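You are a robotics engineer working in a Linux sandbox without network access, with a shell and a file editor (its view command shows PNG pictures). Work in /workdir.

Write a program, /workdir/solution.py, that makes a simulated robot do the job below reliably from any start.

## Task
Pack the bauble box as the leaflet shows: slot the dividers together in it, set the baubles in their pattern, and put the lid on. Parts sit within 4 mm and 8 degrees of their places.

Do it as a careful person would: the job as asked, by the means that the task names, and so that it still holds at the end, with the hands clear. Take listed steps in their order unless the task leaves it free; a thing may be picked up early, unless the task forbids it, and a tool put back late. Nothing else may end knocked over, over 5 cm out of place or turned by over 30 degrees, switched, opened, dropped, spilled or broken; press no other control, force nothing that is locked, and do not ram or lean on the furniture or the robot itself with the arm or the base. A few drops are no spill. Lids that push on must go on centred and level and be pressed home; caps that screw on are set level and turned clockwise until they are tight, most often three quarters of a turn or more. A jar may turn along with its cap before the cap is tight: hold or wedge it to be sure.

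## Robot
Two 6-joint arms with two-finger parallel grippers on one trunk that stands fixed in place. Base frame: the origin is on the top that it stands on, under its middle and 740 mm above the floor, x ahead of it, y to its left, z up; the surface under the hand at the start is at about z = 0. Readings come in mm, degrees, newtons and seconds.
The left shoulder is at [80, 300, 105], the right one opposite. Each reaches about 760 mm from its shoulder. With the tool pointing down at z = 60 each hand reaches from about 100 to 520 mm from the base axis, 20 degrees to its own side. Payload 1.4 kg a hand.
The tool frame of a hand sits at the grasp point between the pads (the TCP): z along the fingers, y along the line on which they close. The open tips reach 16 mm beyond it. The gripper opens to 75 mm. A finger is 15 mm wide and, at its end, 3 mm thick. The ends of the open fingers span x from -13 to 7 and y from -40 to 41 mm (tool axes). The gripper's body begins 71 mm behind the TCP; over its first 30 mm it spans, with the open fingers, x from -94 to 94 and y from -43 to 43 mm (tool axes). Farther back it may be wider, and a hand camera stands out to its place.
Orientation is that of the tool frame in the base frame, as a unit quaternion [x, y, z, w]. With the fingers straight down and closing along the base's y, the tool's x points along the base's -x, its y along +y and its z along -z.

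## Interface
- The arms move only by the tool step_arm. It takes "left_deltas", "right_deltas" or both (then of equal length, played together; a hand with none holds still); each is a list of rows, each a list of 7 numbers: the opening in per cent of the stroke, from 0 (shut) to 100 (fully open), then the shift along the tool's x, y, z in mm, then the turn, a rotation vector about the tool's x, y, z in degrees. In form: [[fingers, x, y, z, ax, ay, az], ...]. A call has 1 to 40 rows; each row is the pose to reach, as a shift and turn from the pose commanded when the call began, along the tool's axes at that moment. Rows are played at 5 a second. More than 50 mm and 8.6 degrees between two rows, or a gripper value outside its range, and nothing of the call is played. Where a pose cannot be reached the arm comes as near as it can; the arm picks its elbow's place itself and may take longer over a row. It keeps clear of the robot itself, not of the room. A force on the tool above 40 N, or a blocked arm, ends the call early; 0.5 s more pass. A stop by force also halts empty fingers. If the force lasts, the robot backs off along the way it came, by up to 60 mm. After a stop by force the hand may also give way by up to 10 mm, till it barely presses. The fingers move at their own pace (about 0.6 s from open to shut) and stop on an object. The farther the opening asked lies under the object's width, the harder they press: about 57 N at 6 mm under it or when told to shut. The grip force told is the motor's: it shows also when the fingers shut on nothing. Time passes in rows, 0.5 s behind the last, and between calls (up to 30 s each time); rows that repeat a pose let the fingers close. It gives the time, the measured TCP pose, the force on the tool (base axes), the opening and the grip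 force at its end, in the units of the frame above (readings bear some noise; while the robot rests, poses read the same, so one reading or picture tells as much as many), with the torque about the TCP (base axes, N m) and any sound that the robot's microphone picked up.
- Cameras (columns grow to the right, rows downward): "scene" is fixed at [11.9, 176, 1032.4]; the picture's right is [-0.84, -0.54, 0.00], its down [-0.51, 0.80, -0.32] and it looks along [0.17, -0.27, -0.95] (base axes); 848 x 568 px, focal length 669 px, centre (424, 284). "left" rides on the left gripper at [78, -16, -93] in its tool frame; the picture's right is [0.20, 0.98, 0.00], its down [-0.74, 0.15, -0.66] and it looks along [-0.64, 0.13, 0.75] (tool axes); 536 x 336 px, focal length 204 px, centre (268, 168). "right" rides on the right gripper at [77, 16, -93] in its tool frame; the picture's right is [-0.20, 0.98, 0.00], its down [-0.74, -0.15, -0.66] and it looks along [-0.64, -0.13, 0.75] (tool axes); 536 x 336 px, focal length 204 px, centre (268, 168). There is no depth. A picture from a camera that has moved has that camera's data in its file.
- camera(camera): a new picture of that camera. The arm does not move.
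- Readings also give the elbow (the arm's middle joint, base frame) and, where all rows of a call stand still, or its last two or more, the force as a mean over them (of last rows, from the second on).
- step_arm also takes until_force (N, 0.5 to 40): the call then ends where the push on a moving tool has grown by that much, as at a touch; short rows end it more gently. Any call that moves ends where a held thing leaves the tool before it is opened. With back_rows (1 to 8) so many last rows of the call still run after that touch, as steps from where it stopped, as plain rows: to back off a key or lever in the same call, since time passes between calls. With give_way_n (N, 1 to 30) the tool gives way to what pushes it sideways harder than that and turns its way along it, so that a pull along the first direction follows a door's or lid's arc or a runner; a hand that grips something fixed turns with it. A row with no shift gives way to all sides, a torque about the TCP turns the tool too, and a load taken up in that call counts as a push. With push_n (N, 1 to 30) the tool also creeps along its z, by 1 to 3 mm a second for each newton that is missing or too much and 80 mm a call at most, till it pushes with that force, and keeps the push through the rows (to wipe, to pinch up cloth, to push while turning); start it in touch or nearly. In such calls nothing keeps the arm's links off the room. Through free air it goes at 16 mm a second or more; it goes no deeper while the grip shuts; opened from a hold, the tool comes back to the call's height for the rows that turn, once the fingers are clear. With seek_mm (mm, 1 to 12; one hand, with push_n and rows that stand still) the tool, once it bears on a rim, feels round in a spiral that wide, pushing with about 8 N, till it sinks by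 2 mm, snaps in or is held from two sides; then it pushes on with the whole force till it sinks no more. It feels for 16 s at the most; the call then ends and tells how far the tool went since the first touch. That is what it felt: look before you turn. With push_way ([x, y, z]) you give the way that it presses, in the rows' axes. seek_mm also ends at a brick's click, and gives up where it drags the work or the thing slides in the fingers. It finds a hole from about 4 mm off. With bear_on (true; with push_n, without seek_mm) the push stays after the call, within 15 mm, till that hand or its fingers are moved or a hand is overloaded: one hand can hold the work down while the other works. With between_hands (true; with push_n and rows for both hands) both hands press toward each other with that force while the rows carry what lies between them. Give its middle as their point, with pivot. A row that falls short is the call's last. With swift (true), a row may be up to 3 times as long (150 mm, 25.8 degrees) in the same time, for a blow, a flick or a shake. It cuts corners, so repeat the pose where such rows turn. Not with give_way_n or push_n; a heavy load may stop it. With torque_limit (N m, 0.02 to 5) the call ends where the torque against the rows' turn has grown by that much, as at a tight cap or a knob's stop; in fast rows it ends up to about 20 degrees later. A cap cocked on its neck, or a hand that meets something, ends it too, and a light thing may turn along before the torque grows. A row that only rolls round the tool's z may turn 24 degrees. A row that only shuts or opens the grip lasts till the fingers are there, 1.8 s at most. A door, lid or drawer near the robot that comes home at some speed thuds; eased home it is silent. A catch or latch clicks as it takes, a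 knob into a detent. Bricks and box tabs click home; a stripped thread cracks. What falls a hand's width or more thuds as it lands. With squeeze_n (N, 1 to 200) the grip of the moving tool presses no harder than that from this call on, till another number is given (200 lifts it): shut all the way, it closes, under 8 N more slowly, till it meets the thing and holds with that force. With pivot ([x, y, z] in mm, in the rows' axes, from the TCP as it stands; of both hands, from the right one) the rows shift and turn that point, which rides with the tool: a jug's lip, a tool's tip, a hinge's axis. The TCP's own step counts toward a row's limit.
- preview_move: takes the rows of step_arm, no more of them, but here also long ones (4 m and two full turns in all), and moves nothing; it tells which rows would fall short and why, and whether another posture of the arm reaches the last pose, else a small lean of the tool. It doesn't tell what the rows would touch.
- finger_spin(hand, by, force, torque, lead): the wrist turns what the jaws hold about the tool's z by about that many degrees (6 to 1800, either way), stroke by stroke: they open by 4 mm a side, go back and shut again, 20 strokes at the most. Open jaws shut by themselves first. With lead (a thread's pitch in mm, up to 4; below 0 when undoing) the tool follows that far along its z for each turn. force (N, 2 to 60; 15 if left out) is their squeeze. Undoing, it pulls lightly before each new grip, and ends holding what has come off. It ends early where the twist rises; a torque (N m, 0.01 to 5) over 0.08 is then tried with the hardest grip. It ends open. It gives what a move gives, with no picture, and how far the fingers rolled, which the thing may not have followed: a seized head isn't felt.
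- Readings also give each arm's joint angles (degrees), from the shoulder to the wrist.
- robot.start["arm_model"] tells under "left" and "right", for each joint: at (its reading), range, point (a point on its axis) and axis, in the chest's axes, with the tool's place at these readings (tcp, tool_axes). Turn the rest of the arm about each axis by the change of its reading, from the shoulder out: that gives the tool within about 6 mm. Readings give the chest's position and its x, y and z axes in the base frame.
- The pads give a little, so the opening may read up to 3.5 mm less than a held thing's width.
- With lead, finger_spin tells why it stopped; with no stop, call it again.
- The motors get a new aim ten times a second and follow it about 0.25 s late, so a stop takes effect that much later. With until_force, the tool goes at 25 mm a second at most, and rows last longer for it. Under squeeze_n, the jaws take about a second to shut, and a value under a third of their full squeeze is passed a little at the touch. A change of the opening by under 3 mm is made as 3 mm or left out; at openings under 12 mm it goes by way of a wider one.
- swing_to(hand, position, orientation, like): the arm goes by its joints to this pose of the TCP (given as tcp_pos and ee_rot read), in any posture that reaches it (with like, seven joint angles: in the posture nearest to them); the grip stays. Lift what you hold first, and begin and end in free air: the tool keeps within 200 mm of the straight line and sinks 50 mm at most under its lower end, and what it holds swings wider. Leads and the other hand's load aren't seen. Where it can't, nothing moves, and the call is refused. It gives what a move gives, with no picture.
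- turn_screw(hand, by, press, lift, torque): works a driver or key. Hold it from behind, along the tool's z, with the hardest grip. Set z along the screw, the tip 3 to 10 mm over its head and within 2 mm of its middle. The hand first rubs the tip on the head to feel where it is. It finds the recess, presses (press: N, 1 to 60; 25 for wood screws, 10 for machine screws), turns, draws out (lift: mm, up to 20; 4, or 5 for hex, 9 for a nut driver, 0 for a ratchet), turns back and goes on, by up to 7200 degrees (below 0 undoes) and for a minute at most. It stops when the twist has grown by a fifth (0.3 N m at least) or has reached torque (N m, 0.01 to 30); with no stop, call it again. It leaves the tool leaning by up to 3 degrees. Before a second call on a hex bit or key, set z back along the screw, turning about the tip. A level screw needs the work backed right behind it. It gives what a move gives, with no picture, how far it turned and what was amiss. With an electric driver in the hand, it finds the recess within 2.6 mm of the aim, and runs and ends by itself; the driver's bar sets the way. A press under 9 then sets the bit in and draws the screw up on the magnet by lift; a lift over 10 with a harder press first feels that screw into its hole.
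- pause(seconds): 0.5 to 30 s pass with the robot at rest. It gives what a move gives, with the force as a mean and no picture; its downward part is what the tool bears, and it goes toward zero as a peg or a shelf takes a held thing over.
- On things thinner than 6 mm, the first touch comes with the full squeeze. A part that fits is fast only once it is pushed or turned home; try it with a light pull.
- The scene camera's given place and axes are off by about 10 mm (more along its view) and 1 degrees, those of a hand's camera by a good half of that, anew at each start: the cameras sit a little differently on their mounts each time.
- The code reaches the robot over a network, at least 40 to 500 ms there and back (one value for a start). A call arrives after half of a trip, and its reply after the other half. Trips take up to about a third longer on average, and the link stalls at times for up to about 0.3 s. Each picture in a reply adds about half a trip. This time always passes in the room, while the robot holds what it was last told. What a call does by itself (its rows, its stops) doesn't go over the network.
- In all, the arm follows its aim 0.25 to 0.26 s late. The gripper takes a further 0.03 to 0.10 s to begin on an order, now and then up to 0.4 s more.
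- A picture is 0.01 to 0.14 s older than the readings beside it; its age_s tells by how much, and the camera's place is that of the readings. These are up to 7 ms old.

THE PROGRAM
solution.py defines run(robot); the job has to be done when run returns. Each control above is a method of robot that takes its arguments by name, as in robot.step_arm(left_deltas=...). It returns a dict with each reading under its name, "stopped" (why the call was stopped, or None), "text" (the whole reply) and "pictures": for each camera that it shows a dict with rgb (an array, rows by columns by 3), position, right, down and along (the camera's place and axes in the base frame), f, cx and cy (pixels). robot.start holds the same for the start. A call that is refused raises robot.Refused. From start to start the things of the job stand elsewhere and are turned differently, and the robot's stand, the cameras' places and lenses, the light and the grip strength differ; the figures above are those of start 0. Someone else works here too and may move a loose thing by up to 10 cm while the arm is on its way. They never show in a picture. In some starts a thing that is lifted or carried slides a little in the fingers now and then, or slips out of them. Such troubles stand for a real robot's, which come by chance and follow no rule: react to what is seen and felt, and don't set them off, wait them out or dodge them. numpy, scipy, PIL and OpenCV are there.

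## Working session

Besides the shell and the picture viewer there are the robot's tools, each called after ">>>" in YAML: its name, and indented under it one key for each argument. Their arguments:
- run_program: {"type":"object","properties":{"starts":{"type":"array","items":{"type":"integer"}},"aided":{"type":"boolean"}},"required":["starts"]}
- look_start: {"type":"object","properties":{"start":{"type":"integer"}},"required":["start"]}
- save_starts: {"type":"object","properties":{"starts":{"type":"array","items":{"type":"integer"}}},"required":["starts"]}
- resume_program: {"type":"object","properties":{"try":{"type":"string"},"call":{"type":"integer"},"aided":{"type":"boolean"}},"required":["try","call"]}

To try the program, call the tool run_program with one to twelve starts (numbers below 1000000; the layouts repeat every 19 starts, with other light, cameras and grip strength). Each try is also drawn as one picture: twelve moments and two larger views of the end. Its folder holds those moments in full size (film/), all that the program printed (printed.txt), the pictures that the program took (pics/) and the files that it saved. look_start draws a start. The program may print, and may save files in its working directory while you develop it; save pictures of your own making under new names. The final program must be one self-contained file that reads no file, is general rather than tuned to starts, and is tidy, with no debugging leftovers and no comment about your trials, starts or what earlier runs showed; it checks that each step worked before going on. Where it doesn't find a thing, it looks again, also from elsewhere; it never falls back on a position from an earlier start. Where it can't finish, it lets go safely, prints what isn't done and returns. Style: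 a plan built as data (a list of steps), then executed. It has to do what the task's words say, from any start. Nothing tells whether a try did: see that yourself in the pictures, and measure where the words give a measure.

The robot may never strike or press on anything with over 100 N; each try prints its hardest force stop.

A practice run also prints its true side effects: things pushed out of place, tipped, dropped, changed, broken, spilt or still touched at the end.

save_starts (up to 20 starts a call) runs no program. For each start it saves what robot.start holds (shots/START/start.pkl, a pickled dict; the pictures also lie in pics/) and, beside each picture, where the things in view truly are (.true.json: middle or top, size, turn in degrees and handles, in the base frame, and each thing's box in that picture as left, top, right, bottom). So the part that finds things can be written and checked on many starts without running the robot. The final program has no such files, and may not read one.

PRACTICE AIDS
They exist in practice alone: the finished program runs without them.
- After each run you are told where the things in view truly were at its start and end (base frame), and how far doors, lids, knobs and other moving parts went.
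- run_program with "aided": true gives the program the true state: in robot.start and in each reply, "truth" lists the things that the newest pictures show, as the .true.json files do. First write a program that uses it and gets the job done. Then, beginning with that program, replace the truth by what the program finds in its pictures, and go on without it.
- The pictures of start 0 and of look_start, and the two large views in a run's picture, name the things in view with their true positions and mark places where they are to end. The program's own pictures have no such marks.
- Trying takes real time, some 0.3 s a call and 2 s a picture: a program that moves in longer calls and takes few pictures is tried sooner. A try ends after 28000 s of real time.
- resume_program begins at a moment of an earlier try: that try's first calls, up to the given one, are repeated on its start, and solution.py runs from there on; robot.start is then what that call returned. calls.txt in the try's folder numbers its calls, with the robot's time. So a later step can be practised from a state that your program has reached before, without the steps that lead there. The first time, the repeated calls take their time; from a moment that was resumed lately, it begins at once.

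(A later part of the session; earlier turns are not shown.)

```bash
cd /workdir && cat src/bauble.py src/divider.py src/lid.py src/solids.py
```

```text
BALL, CAP_RADIUS, CAP_MIDDLE, CAP_TOP = 18.0, 4.8, 21.5, 23.5
ON_TABLE, IN_DIMPLE, IN_BOX = 18.0, 30.0, 22.0
LOOKS = {"silver": 18.8, "gold": 18.5, "red": 18.3}


class Sphere:
    """A ball's outline fitted in a picture. Its centre comes from the outline's size, weighed against a known height."""

    def __init__(self, view, guess, colour, reach=0.4, height=None, hidden=None):
        self.view, self.colour, radius = view, colour, LOOKS[colour]
        seen = apply(inverse(view.pose), guess)
        way, size = unit(seen), radius / np.sqrt(max(seen @ seen - radius ** 2, 1.0))
        ring = rz(np.arange(0.0, 360.0, 6.0))[:, :2, 0]
        for span in (reach, 0.12):
            axes = turn_onto(way)
            pixel = way[2] ** 1.5 / (view.f * size)
            span = max(span, 2.5 * pixel)
            steps = np.linspace(1 - span, 1 + span, 2 * int(span / max(0.5 * pixel, 0.012)) + 1)
            strength, sight = self.edges(axes, size, ring, steps, pixel)
            if hidden is not None:
                sight = sight & ~hidden(guess + (radius + 0.5) * ring @ (view.pose[:3, :3] @ axes).T[:2])
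                strength = strength * sight[:, None]
            shift, grown, on_edge = self.circle(strength, ring, steps, span, pixel)
            way, size = unit(axes @ np.r_[size * shift, 1.0]), size * grown
        self.sight, self.support = sight.mean(), on_edge.sum() / max(sight.sum(), 1)
        self.ray, distance = view.pose[:3, :3] @ way, radius * np.sqrt(1 + size ** -2.0)
        self.doubt = distance * np.hypot(0.25 * pixel, 0.006) / max(self.sight * self.support, 0.1)
        self.free = view.pose[:3, 3] + distance * self.ray
        self.centre = self.free if height is None else self.at_height(height)
        inner = np.c_[size * np.vstack([0.45 * ring, 0.75 * ring]), np.ones(2 * len(ring))]
        pixels = view.pixels(inner @ turn_onto(way).T)
        clear = view.inside(pixels) & (sample(view.covered(), pixels) < 0.5)
        self.filled = sample(view.shade(colour), pixels)[clear].sum() / max(clear.sum(), 30)

    def edges(self, axes, size, ring, steps, pixel):
        """Strength of the outline along each spoke, and which spokes are in sight."""
        def spots(radii):
            flat = size * ring[:, None, :] * radii[None, :, None]
            return self.view.pixels(np.concatenate([flat, np.ones_like(flat[..., :1])], axis=2) @ axes.T)

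        view, inner, outer = self.view, spots(steps - 0.8 * pixel), spots(steps + 0.8 * pixel)
        change = (sample(view.soft, outer) - sample(view.soft, inner)) / view.level
        mirror = self.colour == "silver"
        strength = np.linalg.norm(change - (0.2 if mirror else 0.7) * change.mean(axis=2, keepdims=True), axis=2)
        shade = view.shade(self.colour)
        within, beyond = sample(shade, spots(steps - 2.5 * pixel)), sample(shade, spots(steps + 2.5 * pixel))
        strength *= 1.0 - 0.7 * beyond if mirror else (1.0 + within - beyond) * (0.3 + 0.7 * np.minimum(2 * within, 1.0))
        sight = view.inside(outer) & (sample(view.covered(), outer) < 0.5)
        return strength * sight, sight[:, len(steps) // 2]

    @staticmethod
    def circle(strength, ring, steps, span, pixel):
        """The circle that runs along most edges: its shift and size, and the spokes that bear it out."""
        index, pitch = np.arange(len(ring)), steps[1] - steps[0]
        tries = grid(*[np.linspace(-0.75, 0.75, 11) * span] * 2, np.linspace(-0.4, 0.4, 7) * span).T
        basis = np.c_[ring, np.ones(len(ring))]
        width = 2 * int(0.075 * span / pitch) + 1
        votes = cv2.dilate(np.minimum(strength, 0.2).astype(np.float32), np.ones((1, width), np.uint8))
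        spots = np.rint((tries @ basis.T + span) / pitch).astype(int)
        total = (votes[index, np.clip(spots, 0, len(steps) - 1)] * (spots >= 0) * (spots < len(steps))).sum(axis=1)
        best = tries[np.argmax(total * (1 - 0.1 * np.sum(tries ** 2, axis=1) / span ** 2))]
        for window in (max(0.2 * span, 1.5 * pixel), 1.5 * pixel, 1.2 * pixel):
            near = np.abs(steps - 1 - (basis @ best)[:, None]) <= window + pitch
            peak = np.clip(np.argmax(strength * near, axis=1), 1, len(steps) - 2)
            before, top, after = (strength[index, peak + k] for k in (-1, 0, 1))
            found = steps[peak] - 1 + 0.5 * pitch * np.clip((after - before) / (2 * top - before - after + 1e-6), -1, 1)
            good = (top > 0.04) & (top >= before) & (top >= after)
            for _ in range(3):
                weight = good * np.minimum(top, 0.2) / (1 + ((found - basis @ best) / (0.5 * window)) ** 2) ** 2
                best = best + np.linalg.solve(basis.T @ (basis * weight[:, None]) + 0.01 * np.eye(3),
                                              basis.T @ (weight * (found - basis @ best)))
        return best[:2], 1 + best[2], good & (np.abs(found - basis @ best) < max(0.7 * pixel, 0.025))

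    def at_height(self, z, doubt=1.0):
        along = (z - self.free[2]) / min(self.ray[2], -0.05)
        return self.free + self.ray * along * self.doubt ** 2 / (self.doubt ** 2 + (doubt / self.ray[2]) ** 2)

    def sound(self, low=ON_TABLE, high=IN_DIMPLE):
        """Whether this looks like a bauble that rests between these heights."""
        slack = 4.0 + 3.0 * self.doubt * abs(self.ray[2])
        return (self.sight > 0.45 and self.support > 0.55 and self.filled > 0.5
                and low - slack < self.free[2] < high + slack)


def find_spheres(view, colour, allowed=None):
    """All baubles of a colour in a picture, within the allowed cells of the map."""
    laid, sight = view.from_above(view.shade(colour), 24.0)
    distance = CELL * np.hypot(*np.meshgrid(*[np.arange(-12, 13)] * 2))
    disc, ring = np.float32(distance < 15), np.float32(np.abs(distance - 31) < 4)
    score = cv2.filter2D(laid, -1, disc / disc.sum() - 0.7 * ring / ring.sum())
    score, found = score if allowed is None else score * allowed, []
    for _ in range(16):
        cell = np.unravel_index(np.argmax(score), score.shape)
        if score[cell] < 0.38:
            break
        score[np.linalg.norm(MAP - MAP[cell], axis=2) < 22] = 0.0
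        sphere = Sphere(view, np.r_[MAP[cell], 24.0], colour)
        if sphere.sound() and all(angle_between(sphere.ray, other.ray) > 1.5 for other in found):
            found.append(sphere)
    return found


def cap_axes(count=6000):
    """Evenly spread ways that the cap of a resting bauble can point."""
    z = np.linspace(1.0, -0.58, count)
    return rz(137.508 * np.arange(count))[:, :, 0] * np.sqrt(1 - z ** 2)[:, None] + z[:, None] * UP


CAP_AXES = cap_axes()


def cap_evidence(sphere):
    """How much the picture speaks for a cap at each of CAP_AXES: by its colour or grain, and by its round top."""
    view, seen = sphere.view, apply(inverse(sphere.view.pose), sphere.centre)
    distance, axes = np.linalg.norm(seen), turn_onto(seen)
    spots = np.stack(np.meshgrid(*[np.arange(-34.0, 34.1, 0.5)] * 2), axis=2)
    pixels = view.pixels(np.dstack([spots, np.full(spots.shape[:2], distance)]) @ axes.T)
    sight = view.inside(pixels) & (sample(view.covered(), pixels) < 0.5)
    beyond = np.linalg.norm(spots, axis=2) - LOOKS[sphere.colour]
    yellow, warm = -sample(view.blue, pixels), sample(view.warm, pixels)
    bright = cv2.GaussianBlur(sample(view.rgb[..., 0] + view.rgb[..., 1] - view.rgb[..., 2], pixels), (0, 0), 1.0)
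    if sphere.colour == "gold":
        closed = cv2.morphologyEx(bright, cv2.MORPH_CLOSE, np.uint8(disc(4) > 0))
        inner = 1.2 * ramp((closed - bright) / (closed + 40.0), 0.015, 0.07) * ramp(-beyond, 1.5, 3.5) - 0.12
    else:
        inner = ramp(yellow, *((0.15, 0.35) if sphere.colour == "red" else (0.25, 0.5))) * ramp(-warm, -0.8, -0.5)
        inner = 1.7 * inner - 0.6
    ground = np.percentile(yellow[np.abs(beyond - 10.0) < 3.0], 70)
    outer = ramp(yellow - max(ground, 0.1), 0.1, 0.35) * ramp(-warm, -0.8, -0.5) * (beyond > 1.0)
    lone = 1.0 - ramp(cv2.filter2D(np.float32(outer * (beyond > 9.5)), -1, disc(24)), 0.03, 0.12)
    outer = (1.6 * outer * lone - 0.15 * (beyond > 1.0)) * sight
    front, back = (cv2.filter2D(np.float32(part), -1, disc(12))
                   for part in (outer + inner * sight * (beyond <= 1.0), outer))

    def spots_of(points):
        return (points[..., :2] * distance / (distance + points[..., 2:]) + 34.0) * 2.0

    ways = CAP_AXES @ view.pose[:3, :3] @ axes
    facing, middle = ramp(-ways[:, 2], -0.25, 0.15), spots_of(CAP_MIDDLE * ways)
    evidence = facing * sample(front, middle) + (1.0 - facing) * sample(back, middle)
    across = unit(np.cross(ways, [0.0, 1.0, 0.001]))
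    ring = rz(np.arange(0.0, 360.0, 18.0))[:, :2, 0] @ np.stack([across, np.cross(ways, across)], axis=1)
    light = np.log(cv2.GaussianBlur(sample(view.grey, pixels), (0, 0), 0.7) + 20.0)
    steps = np.diff([sample(light, spots_of(CAP_TOP * ways[:, None] + (CAP_RADIUS + k) * ring)) for k in (-0.6, 0.6)], axis=0)[0]
    round_top = np.sqrt(np.minimum(np.abs(steps) / 0.15, 1.0)).mean(axis=1) ** 2
    plain = ramp(-ways[:, 2], 0.45, 0.7) * (sample(np.float32(sight), middle) > 0.5)
    return evidence + 1.3 * (round_top - 0.3) * plain


def disc(radius):
    shape = cv2.getStructuringElement(cv2.MORPH_ELLIPSE, (2 * radius + 1,) * 2).astype(np.float32)
    return shape / shape.sum()


def best_axis(evidence):
    top = evidence.max()
    near = CAP_AXES @ CAP_AXES[np.argmax(evidence)] > 0.9
    return unit(np.maximum(evidence - top + 0.1 * max(top, 0.1), 0.0) * near @ CAP_AXES)


DIMPLE = 14.0


def find_dimples(view, middle):
    """Centres of the empty dimples in the board around a place."""
    spots = middle[:2] + np.stack(np.meshgrid(*[np.arange(-160.0, 160.0)] * 2, indexing="ij"), axis=2)
    pixels = view.project(np.dstack([spots, np.full(spots.shape[:2], BOARD_TOP)]))
    light = cv2.GaussianBlur(np.log(sample(view.grey, pixels) + 20.0), (0, 0), 0.8)
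    wood = np.float32(sample(view.shade("wood"), pixels) * view.inside(pixels))
    slope = np.gradient(light)[0] + 1j * np.gradient(light)[1]
    doubled = slope ** 2 / (np.abs(slope) ** 2 + 0.012 ** 2)
    offsets = np.arange(-17, 18)[:, None] + 1j * np.arange(-17, 18)
    ring = np.maximum(1.0 - np.abs(np.abs(offsets) - DIMPLE) / 1.8, 0.0)
    ring = ring / ring.sum() * np.exp(2j * np.angle(offsets))
    score = sum(cv2.filter2D(np.float32(part(doubled)), -1, np.float32(part(ring))) for part in (np.real, np.imag))
    score *= cv2.filter2D(wood, -1, disc(20)) > 0.85
    peaks = (score > 0.25) & (score == cv2.dilate(score, np.ones((41, 41), np.uint8)))
    return [np.r_[spot, IN_DIMPLE] for spot in spots[peaks]]


DIVIDER_HALF, DIVIDER_HEIGHT, DIVIDER_THICK = 68.5, 40.0, 1.5
BOARD_TOP, GROOVE_FLOOR = 16.0, 6.0


def divider_edges(colour, low):
    """The outline of the face toward the camera, down to the given height, as a function of the pose."""
    def edges(pose):
        eye = inverse(pose)[:3, 3]
        y, found = DIVIDER_THICK * np.sign(eye[1]), []
        whole = [(-DIVIDER_HALF + 3, DIVIDER_HALF - 3)]
        parts = [(-DIVIDER_HALF + 3, -LANE - 5), (-LANE + 5, LANE - 5), (LANE + 5, DIVIDER_HALF - 3)]
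        for side in (-1, 1):
            ends = [[side * DIVIDER_HALF, y, z] for z in (low + 3.5, DIVIDER_HEIGHT - 2)]
            found.append(Edge(*ends, [side, 0, 0], colour, -1, spacing=1.5))
        for z, out, spans in ((DIVIDER_HEIGHT, 1, parts if colour == "red" else whole),
                              (low, -1, whole if colour == "red" else parts)):
            found += [Edge([a, y, z], [b, y, z], [0, 0, out], colour, -1) for a, b in spans]
        return found

    return edges


def fit_standing_divider(view, guess, colour, reaches=(8, 4, 2), spread=12.0):
    """A divider that stands in its groove near the guess, or None."""
    fit = Fit(view, inverse(view.pose) @ guess, divider_edges(colour, BOARD_TOP - GROOVE_FLOOR),
              [1.0, 0.4, spread / 2, spread, spread, 1.0], reaches, view.covered())
    upright = angle_between(fit.place[:3, 2], UP) < 6 and abs(fit.place[2, 3] - GROOVE_FLOOR) < 4
    return fit if upright and fit.support > 0.5 and fit.hits.sum() > 25 and fit.hits[:2].max() >= 2 else None


def find_dividers(view, colour, allowed):
    """All standing dividers of a colour whose face is in sight."""
    low, high = (cv2.dilate(view.from_above(view.shade(colour), z)[0], np.ones((2, 2), np.uint8)) for z in (21.0, 41.0))
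    ridge = low * high * allowed
    if (ridge > 0.3).sum() < 20:
        return []
    window = tuple(slice(max(cells.min() - 3, 0), cells.max() + 4) for cells in np.nonzero(ridge > 0.3))
    spots = CELL * np.stack(np.meshgrid(*[np.arange(-28, 29)] * 2, indexing="ij"), axis=2)
    yaws, scores, places = np.arange(0.0, 180.0, 3.0), [], MAP[window]
    for yaw in yaws:
        along, across = np.moveaxis(np.abs(spots @ rz(yaw)[:2, :2]), 2, 0)
        line = np.maximum(1 - across / CELL, 0.0) * np.where(along < DIVIDER_HALF, 1.0, -1.0 * (along < DIVIDER_HALF + 15))
        scores.append(cv2.filter2D(np.float32(ridge[window]), -1, np.float32(line / line[line > 0].sum()),
                                   borderType=cv2.BORDER_CONSTANT))
    best, turns, found = np.max(scores, axis=0), np.argmax(scores, axis=0), []
    for _ in range(5):
        cell = np.unravel_index(np.argmax(best), best.shape)
        if best[cell] < 0.45:
            break
        guess = flat_pose(*places[cell], GROOVE_FLOOR, yaws[turns[cell]])
        best[(np.abs((places - places[cell]) @ guess[:2, :2]) < [90, 20]).all(axis=2)] = 0.0
        fit = fit_standing_divider(view, guess, colour)
        if fit is not None and fit.support > 0.65 and fit.hits[:2].min() >= 2:
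            found.append(fit)
    return found


def fit_held_divider(view, in_hand, colour, spread, reaches=(6, 3, 2)):
    """The held divider in the tool frame, starting from where it was, or None if it isn't seen there."""
    to_camera = inverse(view.pose) @ view.tool
    fit = Fit(view, to_camera @ in_hand, divider_edges(colour, 0.0), spread, reaches, view.covered())
    return (inverse(to_camera) @ fit.pose, fit) if fit.support > 0.45 and fit.hits[:2].max() >= 2 else (None, fit)


LID_HALF, LID_WINDOW, LID_TOP, RIBBON = 75.5, 61.5, 19.0, 5.0
KNOB, KNOB_HEIGHT = 12.0, 30.0


def lid_edges(pose):
    """The lid's outline, its window and its ribbon, as the camera has them."""
    edges = []
    for turn in map(rz, (0, 90, 180, 270)):
        eye = inverse(pose)[:3, 3] @ turn
        low = 0.0 if eye[0] > LID_HALF else LID_TOP
        deep = LID_TOP if eye[0] > LID_WINDOW else LID_TOP - 2.0
        for side in (-1, 1):
            for x, z, end, out in ((LID_HALF, low, 71, 1), (LID_WINDOW, deep, 55, -1)):
                a, b, way = np.array([[x, side * 10, z], [x, side * end, z], [out, 0, 0]]) @ turn.T
                edges.append(Edge(a, b, way, "pink", 1))
            a, b, way = np.array([[28, side * RIBBON, LID_TOP], [72, side * RIBBON, LID_TOP], [0, side, 0]]) @ turn.T
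            edges.append(Edge(a, b, way, "red", -1, 0.5))
    return edges


def fit_lid(view, guess, spread=(6, 6, 10, 20, 20, 10), reaches=(12, 6, 3, 2)):
    """The lid near a guess, or None."""
    fit = Fit(view, inverse(view.pose) @ guess, lid_edges, spread, reaches, view.covered())
    sides = fit.hits.reshape(4, 2, 3)[:, :, :2].sum(axis=(1, 2)) >= 10
    return fit if fit.support > 0.55 and fit.hits.sum() > 90 and sides.sum() >= 3 else None


def find_lid(view):
    """Searches the whole picture for the lid."""
    fits = [fit_lid(view, moved(square, -LID_TOP * UP))
            for z in (BOARD_TOP + LID_TOP, 60.0) for square in find_squares(view, view.shade("pink"), z, LID_HALF, 14.0, 2)]
    fits = [fit for fit in fits if fit is not None and -8 < fit.place[2, 3] < 70 and fit.place[2, 2] > 0.85]
    return max(fits, key=lambda fit: fit.hits.sum(), default=None)


class Solids:
    """Blocks with rounded edges, each a pose, half sizes and a radius, to keep clear of."""

    def __init__(self, items):
        poses, halves, radii = zip(*items)
        self.back, self.halves, self.radii = inverse(np.array(poses)), np.array(halves, float), np.array(radii, float)

    def gaps(self, points):
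        """Distance from each point to the nearest solid."""
        flat = np.reshape(points, (-1, 3)).astype(np.float32)
        least = np.full(len(flat), np.inf, np.float32)
        low, high = flat.min(axis=0), flat.max(axis=0)
        for back, half, radius in zip(self.back, self.halves, self.radii):
            middle = np.maximum(np.abs(apply(back, (low + high) / 2)) - half, 0.0)
            if np.linalg.norm(middle) - radius > np.linalg.norm(high - low) / 2 + 110.0:
                continue
            x, y, z = np.abs(np.float32(back[:3, :3]) @ flat.T + np.float32(back[:3, 3:])) - np.float32(half)[:, None]
            outside = np.sqrt(np.maximum(x, 0) ** 2 + np.maximum(y, 0) ** 2 + np.maximum(z, 0) ** 2)
            least = np.minimum(least, outside + np.minimum(np.maximum(np.maximum(x, y), z), 0) - np.float32(radius))
        return least.reshape(np.shape(points)[:-1])


def ball(centre, radius):
    return frame(None, centre), (0, 0, 0), radius


def rod(a, b, radius):
    a, b = np.asarray(a, float), np.asarray(b, float)
    return frame(turn_onto(b - a), (a + b) / 2), (0, 0, np.linalg.norm(b - a) / 2), radius


def block(pose, half, height):
    """A block that stands on the origin of its pose."""
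    return pose @ frame(None, [0, 0, height / 2]), (half[0], half[1], height / 2), 0.0


def hand_balls(opening):
    """Balls (x, y, z, radius) in the tool frame that cover the hand: its body, then its fingers."""
    body = [[x, y, -80, 16] for x in (-80, -42, -5) for y in (-50, -17, 17, 50)]
    body += [[-44, 0, -118, 36], [-44, 0, -166, 44], [85, -12, -117, 24], [85, 12, -117, 24], [42, 0, -125, 16]]
    plate = [[4, 14, 2], [-2.5, 14, 2], [5, 7, 2], [-7.5, 7, 2], [5, -1, 2.5], [-13, -1, 2.5],
             [4, -10, 4], [-19, -10, 4], [4, -20, 5], [-27, -19, 5], [0, -32, 8], [-37, -28, 8],
             [-2, -52, 12], [-35, -50, 12], [-66, -50, 12]]
    fingers = [[x, side * (opening / 2 + radius - 0.5), z, radius] for x, z, radius in plate for side in (-1, 1)]
    return np.array(body, float), np.array(fingers, float)
```

```bash
cd /workdir && cat src/arm.py src/plan.py src/world.py src/dev.py tmp/e2.py
```

```text
class Failure(Exception):
    """A step didn't work out; it may be tried again."""


class Arm:
    """One arm, moved in true joint angles: the calibration and the joints' friction are allowed for."""

    JOINT_PACE = np.array([7.0, 7.0, 8.0, 8.0, 8.0, 8.0])

    def __init__(self, robot, side):
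        self.robot, self.side, self.motors = robot, side, Chain(side)
        self.friction, self.sag = np.array([0.25, 0.65, 0.6, 0.3, 0.4, 0.3]), np.zeros(6)
        self.slack, self.read, self.load = 0.0, None, np.zeros((0, 4))
        self.take(robot.start)
        self.aim, self.grip = self.motors.tool(self.read), self.opening
        self.given_mount = inverse(self.aim) @ picture_pose(robot.start["pictures"][side])
        self.correct(np.zeros(len(Errors.SPREAD)))

    def errors_for(self, values):
        return Errors(values, self.motors, self.given_mount)

    def correct(self, values):
        self.errors = self.errors_for(values)
        self.chain, self.mount = Chain(self.side, self.errors.stand), self.errors.mount

    def take(self, reply):
        """Keeps the readings of a reply."""
        read = np.delete(reply[f"{self.side}_joint angles"], 2).astype(float)
        finer = self.motors.solve(frame(self.motors.tool(read)[:3, :3], reply[f"{self.side}_tcp_pos"]))
        read = finer if np.abs(finer - read).max() < 0.3 else read
        if self.read is not None:
            self.slack = self.slack_after(self.slack, read[0] - self.read[0])
        self.read, self.opening = read, float(reply[f"{self.side}_opening"])
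        self.force, self.stopped = np.array(reply[f"{self.side}_force"], float), reply.get("stopped")

    @staticmethod
    def slack_after(slack, turn):
        return float(np.clip(slack - turn / Errors.PLAY, -1.0, 1.0))

    def read_for(self, q, slack=0.0):
        """The readings at true joint angles."""
        return q - self.errors.offsets(q - self.errors.offsets(q), slack)

    @property
    def joints(self):
        return self.read + self.errors.offsets(self.read, self.slack)

    @property
    def pose(self):
        return self.chain.tool(self.joints)

    def margin(self, q):
        """How far true joint angles keep from the ends of their ranges."""
        read = self.read_for(q)
        return np.minimum(read - Chain.LOW, Chain.HIGH - read).min(axis=-1)

    def clearance(self, q, solids, opening=None, loaded=True):
        """Least gap of hand, load and forearm to the solids and to the arm's own upper part."""
        shoulder, elbow, hinge, tool = self.chain.links(q)
        balls = np.vstack([*hand_balls(self.opening if opening is None else opening)] + [self.load] * loaded)
        points = apply(tool, balls[:, :3])
        way = (elbow - shoulder)[..., None, :] / Chain.UPPER
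        along = np.clip(np.sum((points - shoulder[..., None, :]) * way, axis=-1, keepdims=True), 0, Chain.UPPER)
        own = np.linalg.norm(points - shoulder[..., None, :] - along * way, axis=-1) - 42.0
        forearm = solids.gaps(np.stack([hinge, (hinge + elbow) / 2, elbow], axis=-2)) - 45.0
        return np.minimum((np.minimum(solids.gaps(points), own) - balls[:, 3]).min(axis=-1), forearm.min(axis=-1))

    def solids(self):
        shoulder, elbow, hinge, tool = self.chain.links(self.joints)
        return [rod(shoulder, elbow, 45), rod(elbow, hinge, 50), rod(hinge, apply(tool, [-44, 0, -110]), 50),
                (tool @ frame(None, [3, 0, -60]), (90, 60, 65), 10.0)]

    def swing(self, q):
        """Goes to joint angles by the robot's own means, which also fixes the commanded pose."""
        read = self.read_for(q)
        self.aim = self.motors.tool(read)
        self.take(self.robot.swing_to(
            hand=self.side, position=self.aim[:3, 3].tolist(), like=np.insert(read, 2, 0.0).tolist(),
            orientation=Rotation.from_matrix(self.aim[:3, :3]).as_quat().tolist()))

    def send(self, aims, **options):
        """Plays motor angles, a row each; false if the robot stopped."""
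        poses, last = [], self.motors.solve(self.aim)
        for aim in aims:
            for count in itertools.count(1):
                part = self.motors.tool(np.linspace(last, aim, count + 1))
                steps = np.abs([np.linalg.norm(offset_from(a, b).reshape(2, 3), axis=1) for a, b in zip(part, part[1:])])
                if (steps < [8.5, 49.0]).all():
                    break
            poses, last = poses + list(part[1:]), aim
        while poses:
            steps = np.array([offset_from(self.aim, pose) for pose in poses[:40]])
            count = int(np.argmax(np.r_[np.linalg.norm(steps[:, :3], axis=1) > 165.0, True]))
            rows = np.c_[np.full(count, self.grip / 0.75), steps[:count, 3:], steps[:count, :3]]
            self.take(self.robot.step_arm(**{f"{self.side}_deltas": rows.tolist()}, **options))
            if self.stopped:
                self.aim = self.motors.tool(self.read)
                return False
            self.aim, poses = poses[count - 1], poses[count:]
        return True

    def follow(self, path, free=True, **options):
        """Follows true joint angles, a row each. In free air it learns how far the joints trail."""
        aims, last, slack, way = [], self.joints, self.slack, np.zeros(6)
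        start = last
        for q in path:
            way, slack = np.clip(way + (q - last) / 0.12, -1, 1), self.slack_after(slack, q[0] - last[0])
            aims.append(self.read_for(q, slack) + self.sag + self.friction * way)
            last = q
        done = self.send(aims, **options)
        if done and free:
            short = np.clip(last - self.joints, -0.5, 0.5) * (np.abs(last - start) > 1.0) * (np.abs(way) == 1.0)
            self.friction = np.clip(self.friction + 0.12 * short * way, 0.1, 1.6)
            self.sag = np.clip(self.sag + 0.12 * short, -1.0, 1.0)
        return done

    def line(self, *poses, pace=12.0, free=True, **options):
        """Moves the tool in straight lines through the poses, at about so many mm a row."""
        path, last = [], self.pose
        for number, pose in enumerate(poses, 1):
            turn, shift = rotvec(last[:3, :3].T @ pose[:3, :3]), pose[:3, 3] - last[:3, 3]
            count = int(np.ceil(max(np.linalg.norm(shift), 2.5 * np.linalg.norm(turn), 0.1) / pace))
            for share in shares(count, number == len(poses)):
                path.append(self.chain.solve(frame(last[:3, :3] @ rot(turn * share), last[:3, 3] + shift * share)))
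            last = pose
        if self.margin(np.array(path)).min() < -1.0:
            raise Failure("a straight move is out of reach")
        return self.follow(path, free, **options)

    def settle(self, pose, across=0.9, height=1.3, tries=3):
        """Corrects the tool's place until it is near enough to the pose."""
        for _ in range(tries):
            miss = pose[:3, 3] - self.pose[:3, 3]
            if np.hypot(miss[0], miss[1]) < across and abs(miss[2]) < height:
                return True
            self.follow([self.chain.solve(pose)], False)
        return False

    def route(self, goal, solids, room=18.0):
        """A way through the joints to the goal, bowed up or back as far as the solids ask for."""
        start = self.joints
        share = np.linspace(0, 1, 25)[:, None]
        near = np.minimum(self.clearance(np.array([start, goal]), solids), room)
        wanted = np.minimum(np.minimum(near[0] + 150 * share, near[1] + 150 * (1 - share)), room)[:, 0] - 2.0
        bow = np.sin(np.pi / 2 * np.clip(np.minimum(share, 1 - share) / 0.3, 0, 1))
        best = None
        for lift, back in ((0, 0), (5, 0), (10, 4), (16, 6), (12, 14), (24, 10), (30, 26), (42, 24)):
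            path = start + (goal - start) * (share ** 2 * (3 - 2 * share) if lift else share)
            path = path + bow * [0, -lift, back, 0, 0, 0]
            path[1:-1] += np.clip(self.read_for(path[1:-1]), Chain.LOW + 1, Chain.HIGH - 1) - self.read_for(path[1:-1])
            spare = (self.clearance(path, solids) - wanted).min()
            if best is None or spare > best[0]:
                best = spare, path
            if spare >= 0:
                break
        if best[0] < -12.0:
            raise Failure("no clear way for the arm")
        return best[1]

    def go(self, goal, solids, **options):
        """Moves through free air to a tool pose or to joint angles."""
        path = self.route(self.chain.solve(goal) if goal.ndim == 2 else goal, solids)
        tools = self.chain.tool(path)
        steps = np.array([np.linalg.norm(offset_from(a, b).reshape(2, 3), axis=1) for a, b in zip(tools, tools[1:])])
        cost = np.maximum((steps / [7.8, 42.0]).max(axis=1), (np.abs(np.diff(path, axis=0)) / self.JOINT_PACE).max(axis=1))
        run = np.r_[0.0, np.cumsum(cost + 1e-6)]
        stops = run[-1] * shares(int(np.ceil(run[-1])), True)
        if not self.follow(np.column_stack([np.interp(stops, run, joint) for joint in path.T]), **options):
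            raise Failure(f"the {self.side} arm stopped: {self.stopped}")
        if np.abs(path[-1] - self.joints).max() > 2.0:
            self.swing(path[-1])

    def set_grip(self, opening, rows=1, **options):
        """Opens or shuts the fingers while the arm keeps its place."""
        self.grip = opening
        return self.send([self.read + self.sag] * rows, **options)

    def look(self):
        view = View(self.robot.camera(camera=self.side)["pictures"][self.side])
        view.pose, view.tool, view.arm, view.state = self.pose @ self.mount, self.pose, self, (self.read, self.slack)
        return view


def shares(count, ease):
    """Parts of a way for so many rows; eased, one more row slows down at the end."""
    if not ease:
        return np.arange(1, count + 1) / count
    return np.r_[np.arange(1, count) / count, 1.0 - 0.25 / count, 1.0]


def viewpoints(arm, target, solids, distances, rays=(20,), pitches=range(-20, 41, 10), leans=(0,), room=22.0):
    """Joint angles from which the camera has the target in view, and how steeply each looks down on it."""
    bearing = bearing_of(target - arm.chain.base)
    turn, pitch, lean, distance, ray = grid(range(-120, 121, 20), pitches, leans, distances, rays)
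    axes = hand_turn(bearing + turn, pitch, lean)
    sight = np.c_[-np.sin(np.radians(ray)), 0 * ray, np.cos(np.radians(ray))]
    reach = arm.mount[:3, 3] + distance[:, None] * sight
    q = arm.chain.solve(frame(axes, target - (axes @ reach[..., None])[..., 0]))
    slant = angle_between((axes @ sight[..., None])[..., 0], -UP)
    keep = (arm.margin(q) > 3.0) & (slant < 62.0)
    q, slant = q[keep], slant[keep]
    keep = arm.clearance(q, solids) > room if len(q) else []
    return q[keep], slant[keep]


def travel(start, q):
    """About how many seconds the way between joint angles takes."""
    return np.maximum((np.abs(q - start) / Arm.JOINT_PACE).max(axis=-1), np.abs(q - start)[..., [0, 5]].sum(axis=-1) / 10) / 5


ALL_BELOW = 64.0
PARKED = np.array([-40.0, -15.0, 100.0, 70.0, 90.0, 0.0])


class World:
    """The arms, and what is known of the things on the table."""

    def __init__(self, robot):
        self.robot, self.calibration = robot, Calibration()
        self.arms = {side: Arm(robot, side) for side in ("left", "right")}
        self.box, self.leaflet_foot, self.views = None, 450.0, []
        for arm in self.arms.values():
            self.calibration.enrol(arm)
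            self.calibration.see_tips(arm, View(robot.start["pictures"][arm.side]))

    def other(self, arm):
        return self.arms["left" if arm.side == "right" else "right"]

    def fixtures(self):
        return [block(frame(None, [300, 0, -100]), (900, 900), 100), rod([0, 0, 0], [-20, 0, 700], 45),
                block(frame(ry(18), [self.leaflet_foot + 10, 100, 0]), (10, 450), 290),
                rod([60, -300, 0], [60, -300, 110], 55), rod([60, 300, 0], [60, 300, 110], 55)]

    def overhead(self, arm):
        """What an arm keeps clear of on its way above the table."""
        return Solids(self.fixtures() + [block(frame(), (900, 900), ALL_BELOW)] + self.other(arm).solids())

    def park(self, arm):
        if np.abs(arm.joints - PARKED).max() > 5.0:
            arm.go(PARKED, self.overhead(arm))

    def go(self, arm, goal, **options):
        """Takes an arm through free air, with the other one out of its way."""
        self.park(self.other(arm))
        arm.go(goal, self.overhead(arm), **options)

    def calibrate(self):
        for arm in self.arms.values():
            arm.swing(arm.joints)
        for arm in self.arms.values():
            self.park(self.other(arm))
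            done, taken = [], 0
            places = iter([(320, 60), (300, 200), (300, -100), (200, 60), (400, 60)] * 2)
            for distance in (380, 200, 300, 220, 260, 200, 330, 240, 300, 200):
                target = np.r_[next(places), BOX_HEIGHT] if self.box is None else self.box[:3, 3] + BOX_HEIGHT * UP
                q, slant = viewpoints(arm, target, self.overhead(arm), [380] if self.box is None else [distance, distance + 90],
                                      leans=(-20, 0, 20))
                if not len(q):
                    continue
                novelty = np.min([np.linalg.norm((q - old) * [1, 1, 1, 0.7, 1, 0.4], axis=1) for old in done], axis=0) if done else 0.0
                goal = q[np.argmax(np.minimum(novelty, 55.0) - 0.6 * slant - 6.0 * travel(arm.joints, q))]
                self.go(arm, goal)
                view = arm.look()
                self.views.append(view)
                self.calibration.see_tips(arm, view)
                fit = find_box(view, rough=True)
                if fit is not None:
                    done.append(goal)
                    taken += self.calibration.see_box(arm, fit)
                    self.box = levelled(arm.pose @ arm.mount @ fit.pose)
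                    if taken >= (3 if arm.side == "left" else 4):
                        break


def levelled(pose, z=0.0):
    return flat_pose(pose[0, 3], pose[1, 3], z, yaw_of(pose))


import pickle, time
np.set_printoptions(precision=1, suppress=True, linewidth=200)
class Spy:
    """development only: logs every call"""
    def __init__(s, robot):
        s._r, s.start, s.Refused = robot, robot.start, robot.Refused
        s.truth, s.t, s.last = robot.start.get('truth'), robot.start['t'], robot.start
        s.f = open('log.pkl', 'wb'); s.calls = open('moves.pkl', 'wb'); s.n = 0; s.tag = ''; s.arms = {}; s.wall = {}; s.pics = 0
    def __getattr__(s, name):
        def call(**kw):
            t = time.time(); r = getattr(s._r, name)(**kw); s.n += 1
            s.wall[name] = s.wall.get(name, 0) + time.time() - t
            s.t = r.get('t', s.t)
            if name == 'camera':
                s.truth = r.get('truth'); c = kw['camera']; a = s.arms.get(c)
                pickle.dump(dict(tag=s.tag, cam=c, call=s.n, pic=r['pictures'][c], truth=s.truth, reading={k: v for k, v in s.last.items() if k not in ('pictures', 'truth', 'text')},
                    read=a and a.read, slack=a and a.slack, tool=a and a.pose, camera=a and a.pose @ a.mount, given=a and a.given_mount, opening=a and a.opening), s.f); s.f.flush(); s.pics += 1
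            elif name != 'preview_move':
                s.last = r
                pickle.dump((s.n, name, s.tag, kw, {k: v for k, v in r.items() if k not in ('pictures', 'truth')}), s.calls); s.calls.flush()
                extra = [l for l in r['text'].split('\n') if l and not l.startswith(('left_', 'right_', 'chest', 't:')) and 'joints allow' not in l]
                if extra or r.get('stopped'): print('   !', s.n, r.get('stopped'), *extra)
            return r
        return call
    def things(s, name): return [t for t in s.truth or [] if name in t['name']]
def run(robot):
    robot = Spy(robot); W = World(robot); robot.arms = W.arms; T = robot.truth
    W.leaflet_foot = max(t['centre'][0] for t in T if 'divider' in t['name']) + 40
    W.calibrate(); print('cal', robot.t, robot.pics, W.box[:2, 3], yaw_of(W.box), [t['centre'] for t in robot.things('box')])
    a = W.arms['right']
    B = [t for t in T if t['name'].endswith('bauble') and t['tilt'] == 0]
    B.sort(key=lambda t: -t['centre'][1])
    for k, (t, pitch, tip) in enumerate(zip(B, (20, 35, 20, 35), (17.0, 17.0, 15.0, 18.5))):
        c = np.array(t['centre']) - [0, 0, 3]; col = t['name'].split()[0]
        R = hand_turn(bearing_of(c - a.chain.base), pitch)
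        def at(c, R=R): return frame(R, c + tip * UP - R @ [1.5, 0, 15.0])
        a.grip = 30; W.go(a, moved(at(c), 60 * UP)); robot.tag = f'pre{k}'; v = a.look()
        if col != 'silver':
            s = Sphere(v, c, col, height=c[2]); print(col, c, 'seen', s.centre - c, s.free - c); c = s.centre
        a.line(moved(at(c), 14 * UP)); a.settle(moved(at(c), 14 * UP), .6); robot.tag = f'near{k}'; a.look()
        a.grip = 22; a.line(at(c), pace=6, free=False); print(' down', a.pose[:3, 3] - at(c)[:3, 3]); a.settle(at(c), .8, .8); print(' down', a.pose[:3, 3] - at(c)[:3, 3])
        robot.tag = f'down{k}'; a.look()
        a.set_grip(0, squeeze_n=12); print(' opening', a.opening); robot.tag = f'shut{k}'; a.look()
        a.line(moved(a.pose, 60 * UP)); robot.tag = f'up{k}'; v = a.look()
        me = min(robot.things('bauble'), key=lambda t: np.linalg.norm(np.array(t['centre']) - a.pose[:3, 3])); print(' up', a.opening, me['centre'], me['tilt'], a.pose[:3, 3])
        if a.opening < 4: a.set_grip(30); continue
        g = apply(W.box, [[-25, -25, 21], [25, 25, 21], [25, -25, 21], [-25, 25, 21]][k])
        R = hand_turn(bearing_of(g - a.chain.base), pitch); G = at(g, R)
        if a.margin(a.chain.solve(moved(G, 60 * UP))) < 0: g = c; G = at(c); print('back')
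        W.go(a, moved(G, 60 * UP)); robot.tag = f'over{k}'; a.look()
        a.line(moved(G, 8 * UP)); a.settle(moved(G, 8 * UP), .6); a.line(G, pace=5, free=False); print(' put', a.pose[:3, 3] - G[:3, 3])
        a.set_grip(18); a.line(moved(G, 60 * UP)); robot.tag = f'left{k}'; a.look()
        me = min(robot.things('bauble'), key=lambda t: np.linalg.norm(np.array(t['centre']) - g)); print(' left', np.array(me['centre']) - g, me['tilt'], robot.t)
    W.park(a)
```

```bash
cd /workdir && cat tmp/lib.py tmp/recal.py tmp/mock.py tmp/t29.py tmp/t22.py tmp/sheet.py; python3 tmp/t22.py; ls runs tmp
```

```text
import pickle,json,glob,os,sys
for _f in open('/workdir/src/ORDER').read().split():
    if os.path.exists(f'/workdir/src/{_f}'): exec(compile(open(f'/workdir/src/{_f}').read(),_f,'exec'))
from sheet import sheet
np.set_printoptions(precision=2,suppress=True,linewidth=200)
def start(i): return pickle.load(open(f'/workdir/shots/{i}/start.pkl','rb'))
def truth(i,c='scene'): return json.load(open(f'/workdir/shots/{i}/pics/000_{c}.true.json'))['things']
def loadlog(r,name='log'):
    f=open(glob.glob(f'/workdir/runs/{r:03d}_*/{name}.pkl')[0],'rb'); out=[]
    try:
        while True: out.append(pickle.load(f))
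    except (EOFError,pickle.UnpicklingError): pass
    return out[0] if isinstance(out[0],list) else out
def vw(e):
    v=View(e['pic']); v.pose=e['camera']; v.tool=e['tool']; return v
def bgr(v,s=1): return cv2.resize(np.clip(v.rgb[...,::-1],0,255).astype(np.uint8),None,fx=s,fy=s,interpolation=cv2.INTER_CUBIC)
def dots(im,px,s=1,col=(0,255,255),r=1):
    for p in np.reshape(px,(-1,2)):
        if abs(p).max()<3000: cv2.circle(im,(int(round(((p[0]+.5)*s-.5)*16)),int(round(((p[1]+.5)*s-.5)*16))),r*16,col,-1,cv2.LINE_AA,4)
def label(im,t): cv2.putText(im,str(t),(4,im.shape[0]-6),0,.55,(0,255,255),2); return im
"""recalibrates the logged views of a run offline"""
from lib import *
class R: pass
def views(run,st):
    L=loadlog(run); r=R(); r.start=start(st); cal=Calibration(); arms={s:Arm(r,s) for s in ('left','right')}
    f=f'/workdir/tmp/poses{run}.pkl'
    if not os.path.exists(f):
        for a in arms.values():
            a.given_mount=[e for e in L if e['cam']==a.side][0]['given']; cal.enrol(a); cal.see_tips(a,View(r.start['pictures'][a.side]))
        for e in L:
            a=arms[e['cam']]; a.read,a.slack,a.opening=e['read'],e['slack'],e['opening']; v=View(e['pic']); v.pose=a.pose@a.mount
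            F=find_box(v,True) if e['tag'][:1] in ('v','') else None
            if F is not None and F.support>.8 and len(cal.values)<45: cal.see_box(a,F)
        P=[]
        for e in L:
            a=arms[e['cam']]; a.read,a.slack=e['read'],e['slack']; P.append((a.pose,a.pose@a.mount))
        pickle.dump(P,open(f,'wb'))
    for e,(t,c) in zip(L,pickle.load(open(f,'rb'))): e['tool'],e['camera']=t,c
    return L
"""kinematic stand-in: no pictures, exact joints"""
from lib import *
class Mock:
    class Refused(Exception): pass
    def __init__(s,i):
        s.start=start(i); s.start['truth']=truth(i); s.t=0; s.ch={k:Chain(k) for k in('left','right')}
        s.T={k:s.ch[k].tool(np.delete(s.start[k+'_joint angles'],2)) for k in s.ch}; s.o={k:75. for k in s.ch}
    def reply(s):
        r=dict(t=s.t,stopped=None,text='')
        for k in s.ch: r.update({k+'_joint angles':np.insert(s.ch[k].solve(s.T[k]),2,0),k+'_tcp_pos':s.T[k][:3,3],k+'_opening':s.o[k],k+'_force':[0,0,0]})
        return r
    def swing_to(s,hand,position,orientation,like):
        s.T[hand]=frame(Rotation.from_quat(orientation).as_matrix(),position); s.t+=1.5; return s.reply()
    def step_arm(s,**kw):
        for k in s.ch:
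            rows=kw.get(k+'_deltas')
            if rows:
                assert len(rows)<=40
                P=[s.T[k]]+[s.T[k]@twist(np.r_[r[4:],r[1:4]]) for r in rows]
                for a,b in zip(P,P[1:]):
                    o=offset_from(a,b); assert np.linalg.norm(o[:3])<8.6 and np.linalg.norm(o[3:])<50,o
                s.T[k]=P[-1]; s.o[k]=rows[-1][0]*.75; s.t+=.2*len(rows)+.7
        return s.reply()
    def camera(s,camera): s.t+=.3; return dict(pictures=s.start['pictures'],truth=s.start['truth'],text='')
from recal import *
ims=[]
for run,st,mid in ((9,12,(292,-120)),(909,5,(292,-220)),(10,8,(292,-120)),(910,13,(301,-60))):
    for k,e in enumerate(views(run,st)):
        if e['tag'][:1]=='o' and run in (9,909): continue
        v=vw(e); m=np.r_[mid,16.]
        if np.linalg.norm(v.pose[:3,3]-m)>340 or not v.inside(v.project(m)): continue
        D=find_dimples(v,m); print(run,k,[(d[:2]-mid).round(0).tolist() for d in D])
        im=bgr(v)
        for d in D: dots(im,v.project(np.r_[d[:2],16]+14*rz(np.arange(0,360,30.))[:,:,0]))
        ims.append(label(im,f'{run}/{k}'))
sheet([cv2.resize(i,None,fx=.7,fy=.7,interpolation=cv2.INTER_AREA) for i in ims[::3][:16]],'tmp/s.png',4)
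from lib import *
for i in range(19):
    T=start(i).get('truth') or truth(i)
    names={t['name'] for t in T}
    b=[t for t in T if t['name']=='bauble box']
    s=f"{i:2d} box "+(f"{b[0]['centre'][0]:.0f},{b[0]['centre'][1]:.0f},{b[0]['yaw']:.0f}" if b else '-')
    for t in T:
        if t['name'].endswith('bauble'): s+=f" {t['name'][0]}({t['centre'][0]:.0f},{t['centre'][1]:.0f},{t['centre'][2]:.0f}|{t['tilt']:.0f})"
    print(s)
print([t for t in truth(0) if 'divider' in t['name'] or 'lid' in t['name'] or 'silver' in t['name']][:8])
import pickle,sys,cv2,numpy as np
def sheet(ims,path,cols=3):
    h=max(i.shape[0] for i in ims);w=max(i.shape[1] for i in ims)
    rows=-(-len(ims)//cols)
    out=np.zeros((rows*h,cols*w,3),np.uint8)
    for k,i in enumerate(ims): out[k//cols*h:k//cols*h+i.shape[0],k%cols*w:k%cols*w+i.shape[1]]=i
    cv2.imwrite(path,out)
if __name__=='__main__':
    from lib import loadlog
    log=loadlog(int(sys.argv[1]))
    sel=eval(sys.argv[2]) if len(sys.argv)>2 else range(len(log))
    sc=float(sys.argv[3]) if len(sys.argv)>3 else 1
    ims=[]
    for k in sel:
        e=log[k]; im=cv2.resize(e['pic']['rgb'][...,::-1],(int(536*sc),int(336*sc)),interpolation=cv2.INTER_CUBIC if e['cam']!='scene' else cv2.INTER_AREA)
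        cv2.putText(im,f"{k} {e['tag']}",(4,im.shape[0]-6),0,.6,(0,255,255),2); ims.append(im)
    sheet(ims,'/workdir/tmp/s.png',int(sys.argv[4]) if len(sys.argv)>4 else 3)
 0 box 242,-104,54 s(171,-332,21|0) g(131,-252,21|0) g(182,-399,21|0) g(360,-393,33|0) g(301,-264,33|0) r(299,-328,33|0) r(363,-265,33|0) r(298,-392,33|0) r(361,-329,33|0)
 1 box 302,149,-137 s(233,-162,33|0) g(169,-42,21|0) g(135,-190,21|0) g(357,-167,33|0) g(300,-36,33|0) r(297,-100,33|0) r(362,-39,33|0) r(295,-164,33|0) r(359,-103,33|0)
 2 box 325,198,-97 s(155,-77,21|0) g(142,0,21|0) g(154,93,21|0) g(364,-117,33|0) g(294,7,33|0) r(298,-57,33|0) r(433,104,17|119) r(302,-121,33|0) r(360,-53,33|0)
 3 box 392,55,-60 s(152,-143,21|0) g(140,-64,21|0) g(375,-233,33|0) g(311,-106,33|0) r(373,-105,33|0) r(313,-234,33|0) r(459,-322,17|119)
 4 box 340,195,-63 s(144,10,21|0) g(167,-87,21|0) g(167,71,21|0) g(363,-121,33|0) g(301,7,33|0) r(423,108,17|119) r(363,7,33|0) r(301,-121,33|0) r(363,-57,33|0)
 5 box 352,47,83 s(135,-336,17|119) g(164,-188,21|0) g(230,-220,33|0) g(354,-284,33|0) g(292,-156,33|0) r(292,-220,33|0) r(354,-156,33|0) r(292,-284,33|0) r(354,-220,33|0)
 6 box 308,183,79 s(142,-9,21|0) g(147,-98,21|0) g(153,56,21|0) g(302,-172,17|119) g(292,44,33|0) r(292,-20,33|0) r(354,44,33|0) r(292,-84,33|0) r(354,-20,33|0)
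 7 box 317,126,-9 s(166,-232,21|0) g(137,-165,21|0) g(169,-57,21|0) g(354,-184,33|0) g(292,-56,33|0) r(446,-264,18|90) r(291,-123,33|28) r(292,-184,33|0) r(354,-120,33|0)
 8 box 350,145,-93 s(164,-152,21|0) g(135,-7,21|0) g(166,-81,21|0) g(354,-184,33|0) g(292,-56,33|0) r(292,-120,33|0) r(354,-56,33|0) r(292,-184,33|0) r(354,-120,33|0)
 9 box 277,138,124 s(132,-198,21|0) g(158,-131,21|0) g(137,-58,21|0) g(406,-264,17|119) g(297,-48,33|0) r(298,-112,33|0) r(359,-48,33|0) r(298,-176,33|0) r(360,-112,33|0)
10 box 291,159,156 s(116,-158,21|0) g(180,-56,33|0) g(113,-43,21|0) g(242,-56,33|0) r(403,-276,17|119) r(354,29,18|90) r(242,-184,33|0) r(304,-120,33|0)
11 box 261,35,75 s(142,-327,21|0) g(230,-156,33|0) g(156,-201,21|0) g(354,-284,33|0) g(292,-156,33|0) r(292,-220,33|0) r(449,-61,17|119) r(292,-284,33|0) r(394,-387,17|119)
12 box 272,119,-51 s(136,-201,17|119) g(152,-32,21|0) g(145,-114,21|0) g(470,-273,18|90) g(292,-56,33|0) r(292,-120,33|0) r(354,-56,33|0) r(292,-184,33|0) r(354,-120,33|0)
13 box 341,234,111 s(172,-94,21|0) g(162,-29,21|0) g(239,-61,33|0) g(363,-123,33|0) g(300,4,33|0) r(301,-60,33|0) r(362,5,33|0) r(301,-124,33|0) r(363,-59,33|0)
14 box 326,212,29 s(234,-118,33|0) g(166,-8,21|0) g(146,-119,21|0) g(358,-116,33|0) g(295,11,33|0) r(296,-53,33|0) r(357,12,33|0) r(296,-117,33|0) r(358,-52,33|0)
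15 box 369,133,-171 s(148,-163,21|0) g(243,-45,33|0) g(187,-31,21|0) g(362,-178,33|0) g(305,-48,33|0) r(302,-112,33|0) r(367,-50,33|0) r(329,-269,17|119) r(399,-274,17|119)
16 box 270,130,58 s(116,-161,21|0) g(192,-35,33|0) g(97,3,21|0) g(254,-33,33|0) r(256,-97,33|0) r(316,-31,33|0) r(258,-161,33|0) r(318,-95,33|0)
17 box 271,139,-17 s(173,-160,21|0) g(146,-232,21|0) g(153,-26,21|0) g(468,34,17|119) g(292,-56,33|0) r(325,32,17|119) r(354,-56,33|0) r(379,-276,17|119) r(354,-120,33|0)
18 box 321,178,-162 s(180,-134,33|0) g(124,-29,21|0) g(97,-102,21|0) g(304,-134,33|0) g(239,-68,33|29) r(297,-228,17|119) r(304,-6,33|0) r(242,-134,33|0) r(304,-70,33|0)
[{'name': 'red divider', 'centre': [421.0, 176.0, 26.0], 'size': [137.0, 3.0, 40.0], 'yaw': -87.0, 'tilt': 0, 'foot_top_z': [6.0, 46.0], 'box': [169, 310, 229, 391]}, {'name': 'red divider', 'centre': [469.0, 178.0, 26.0], 'size': [137.0, 3.0, 40.0], 'yaw': -87.0, 'tilt': 0, 'foot_top_z': [6.0, 46.0], 'box': [146, 296, 204, 373]}, {'name': 'green divider', 'centre': [419.0, -330.0, 26.0], 'size': [137.0, 3.0, 40.0], 'yaw': -91.0, 'tilt': 0, 'foot_top_z': [6.0, 46.0], 'box': [360, 82, 407, 144]}, {'name': 'green divider', 'centre': [467.0, -331.0, 26.0], 'size': [137.0, 3.0, 40.0], 'yaw': -91.0, 'tilt': 0, 'foot_top_z': [6.0, 46.0], 'box': [337, 75, 382, 130]}, {'name': 'silver bauble', 'centre': [171.0, -332.0, 21.0], 'size': [36.0, 36.0, 42.0], 'yaw': 88.0, 'tilt': 0, 'foot_top_z': [0.0, 42.0], 'box': [496, 170, 518, 193]}, {'name': 'window lid', 'centre': [267.0, 188.0, 37.0], 'size': [151.0, 151.0, 42.0], 'yaw': -67.0, 'tilt': 0, 'foot_top_z': [16.0, 58.0], 'box': [213, 353, 338, 473]}]
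runs:
002_start10
003_start16
004_start16
005_start11
006_start10
007_start8
008_start12
009_start12
010_start8
909_start5
910_start13

tmp:
boxfits.pkl
cal9.pkl
cal909.pkl
e1.py
e2.py
leaf0.png
lib.py
m
mock.py
ov.py
ov0.png
ov1.png
ov2.png
ov3.png
ov4.png
pooled.pkl
poses10.pkl
poses9.pkl
poses909.pkl
poses910.pkl
recal.py
s.png
s9.png
s909.png
sheet.py
t1.py
t10.py
t11.py
t12.py
t13.py
t14.py
t15.py
t16.py
t17.py
t18.py
t19.py
t2.py
t20.py
t21.py
t22.py
t23.py
t24.py
t25.py
t26.py
t27.py
t28.py
t29.py
t3.py
t4.py
t5.py
t6.py
t7.py
t8.py
t9.py
z.png
```

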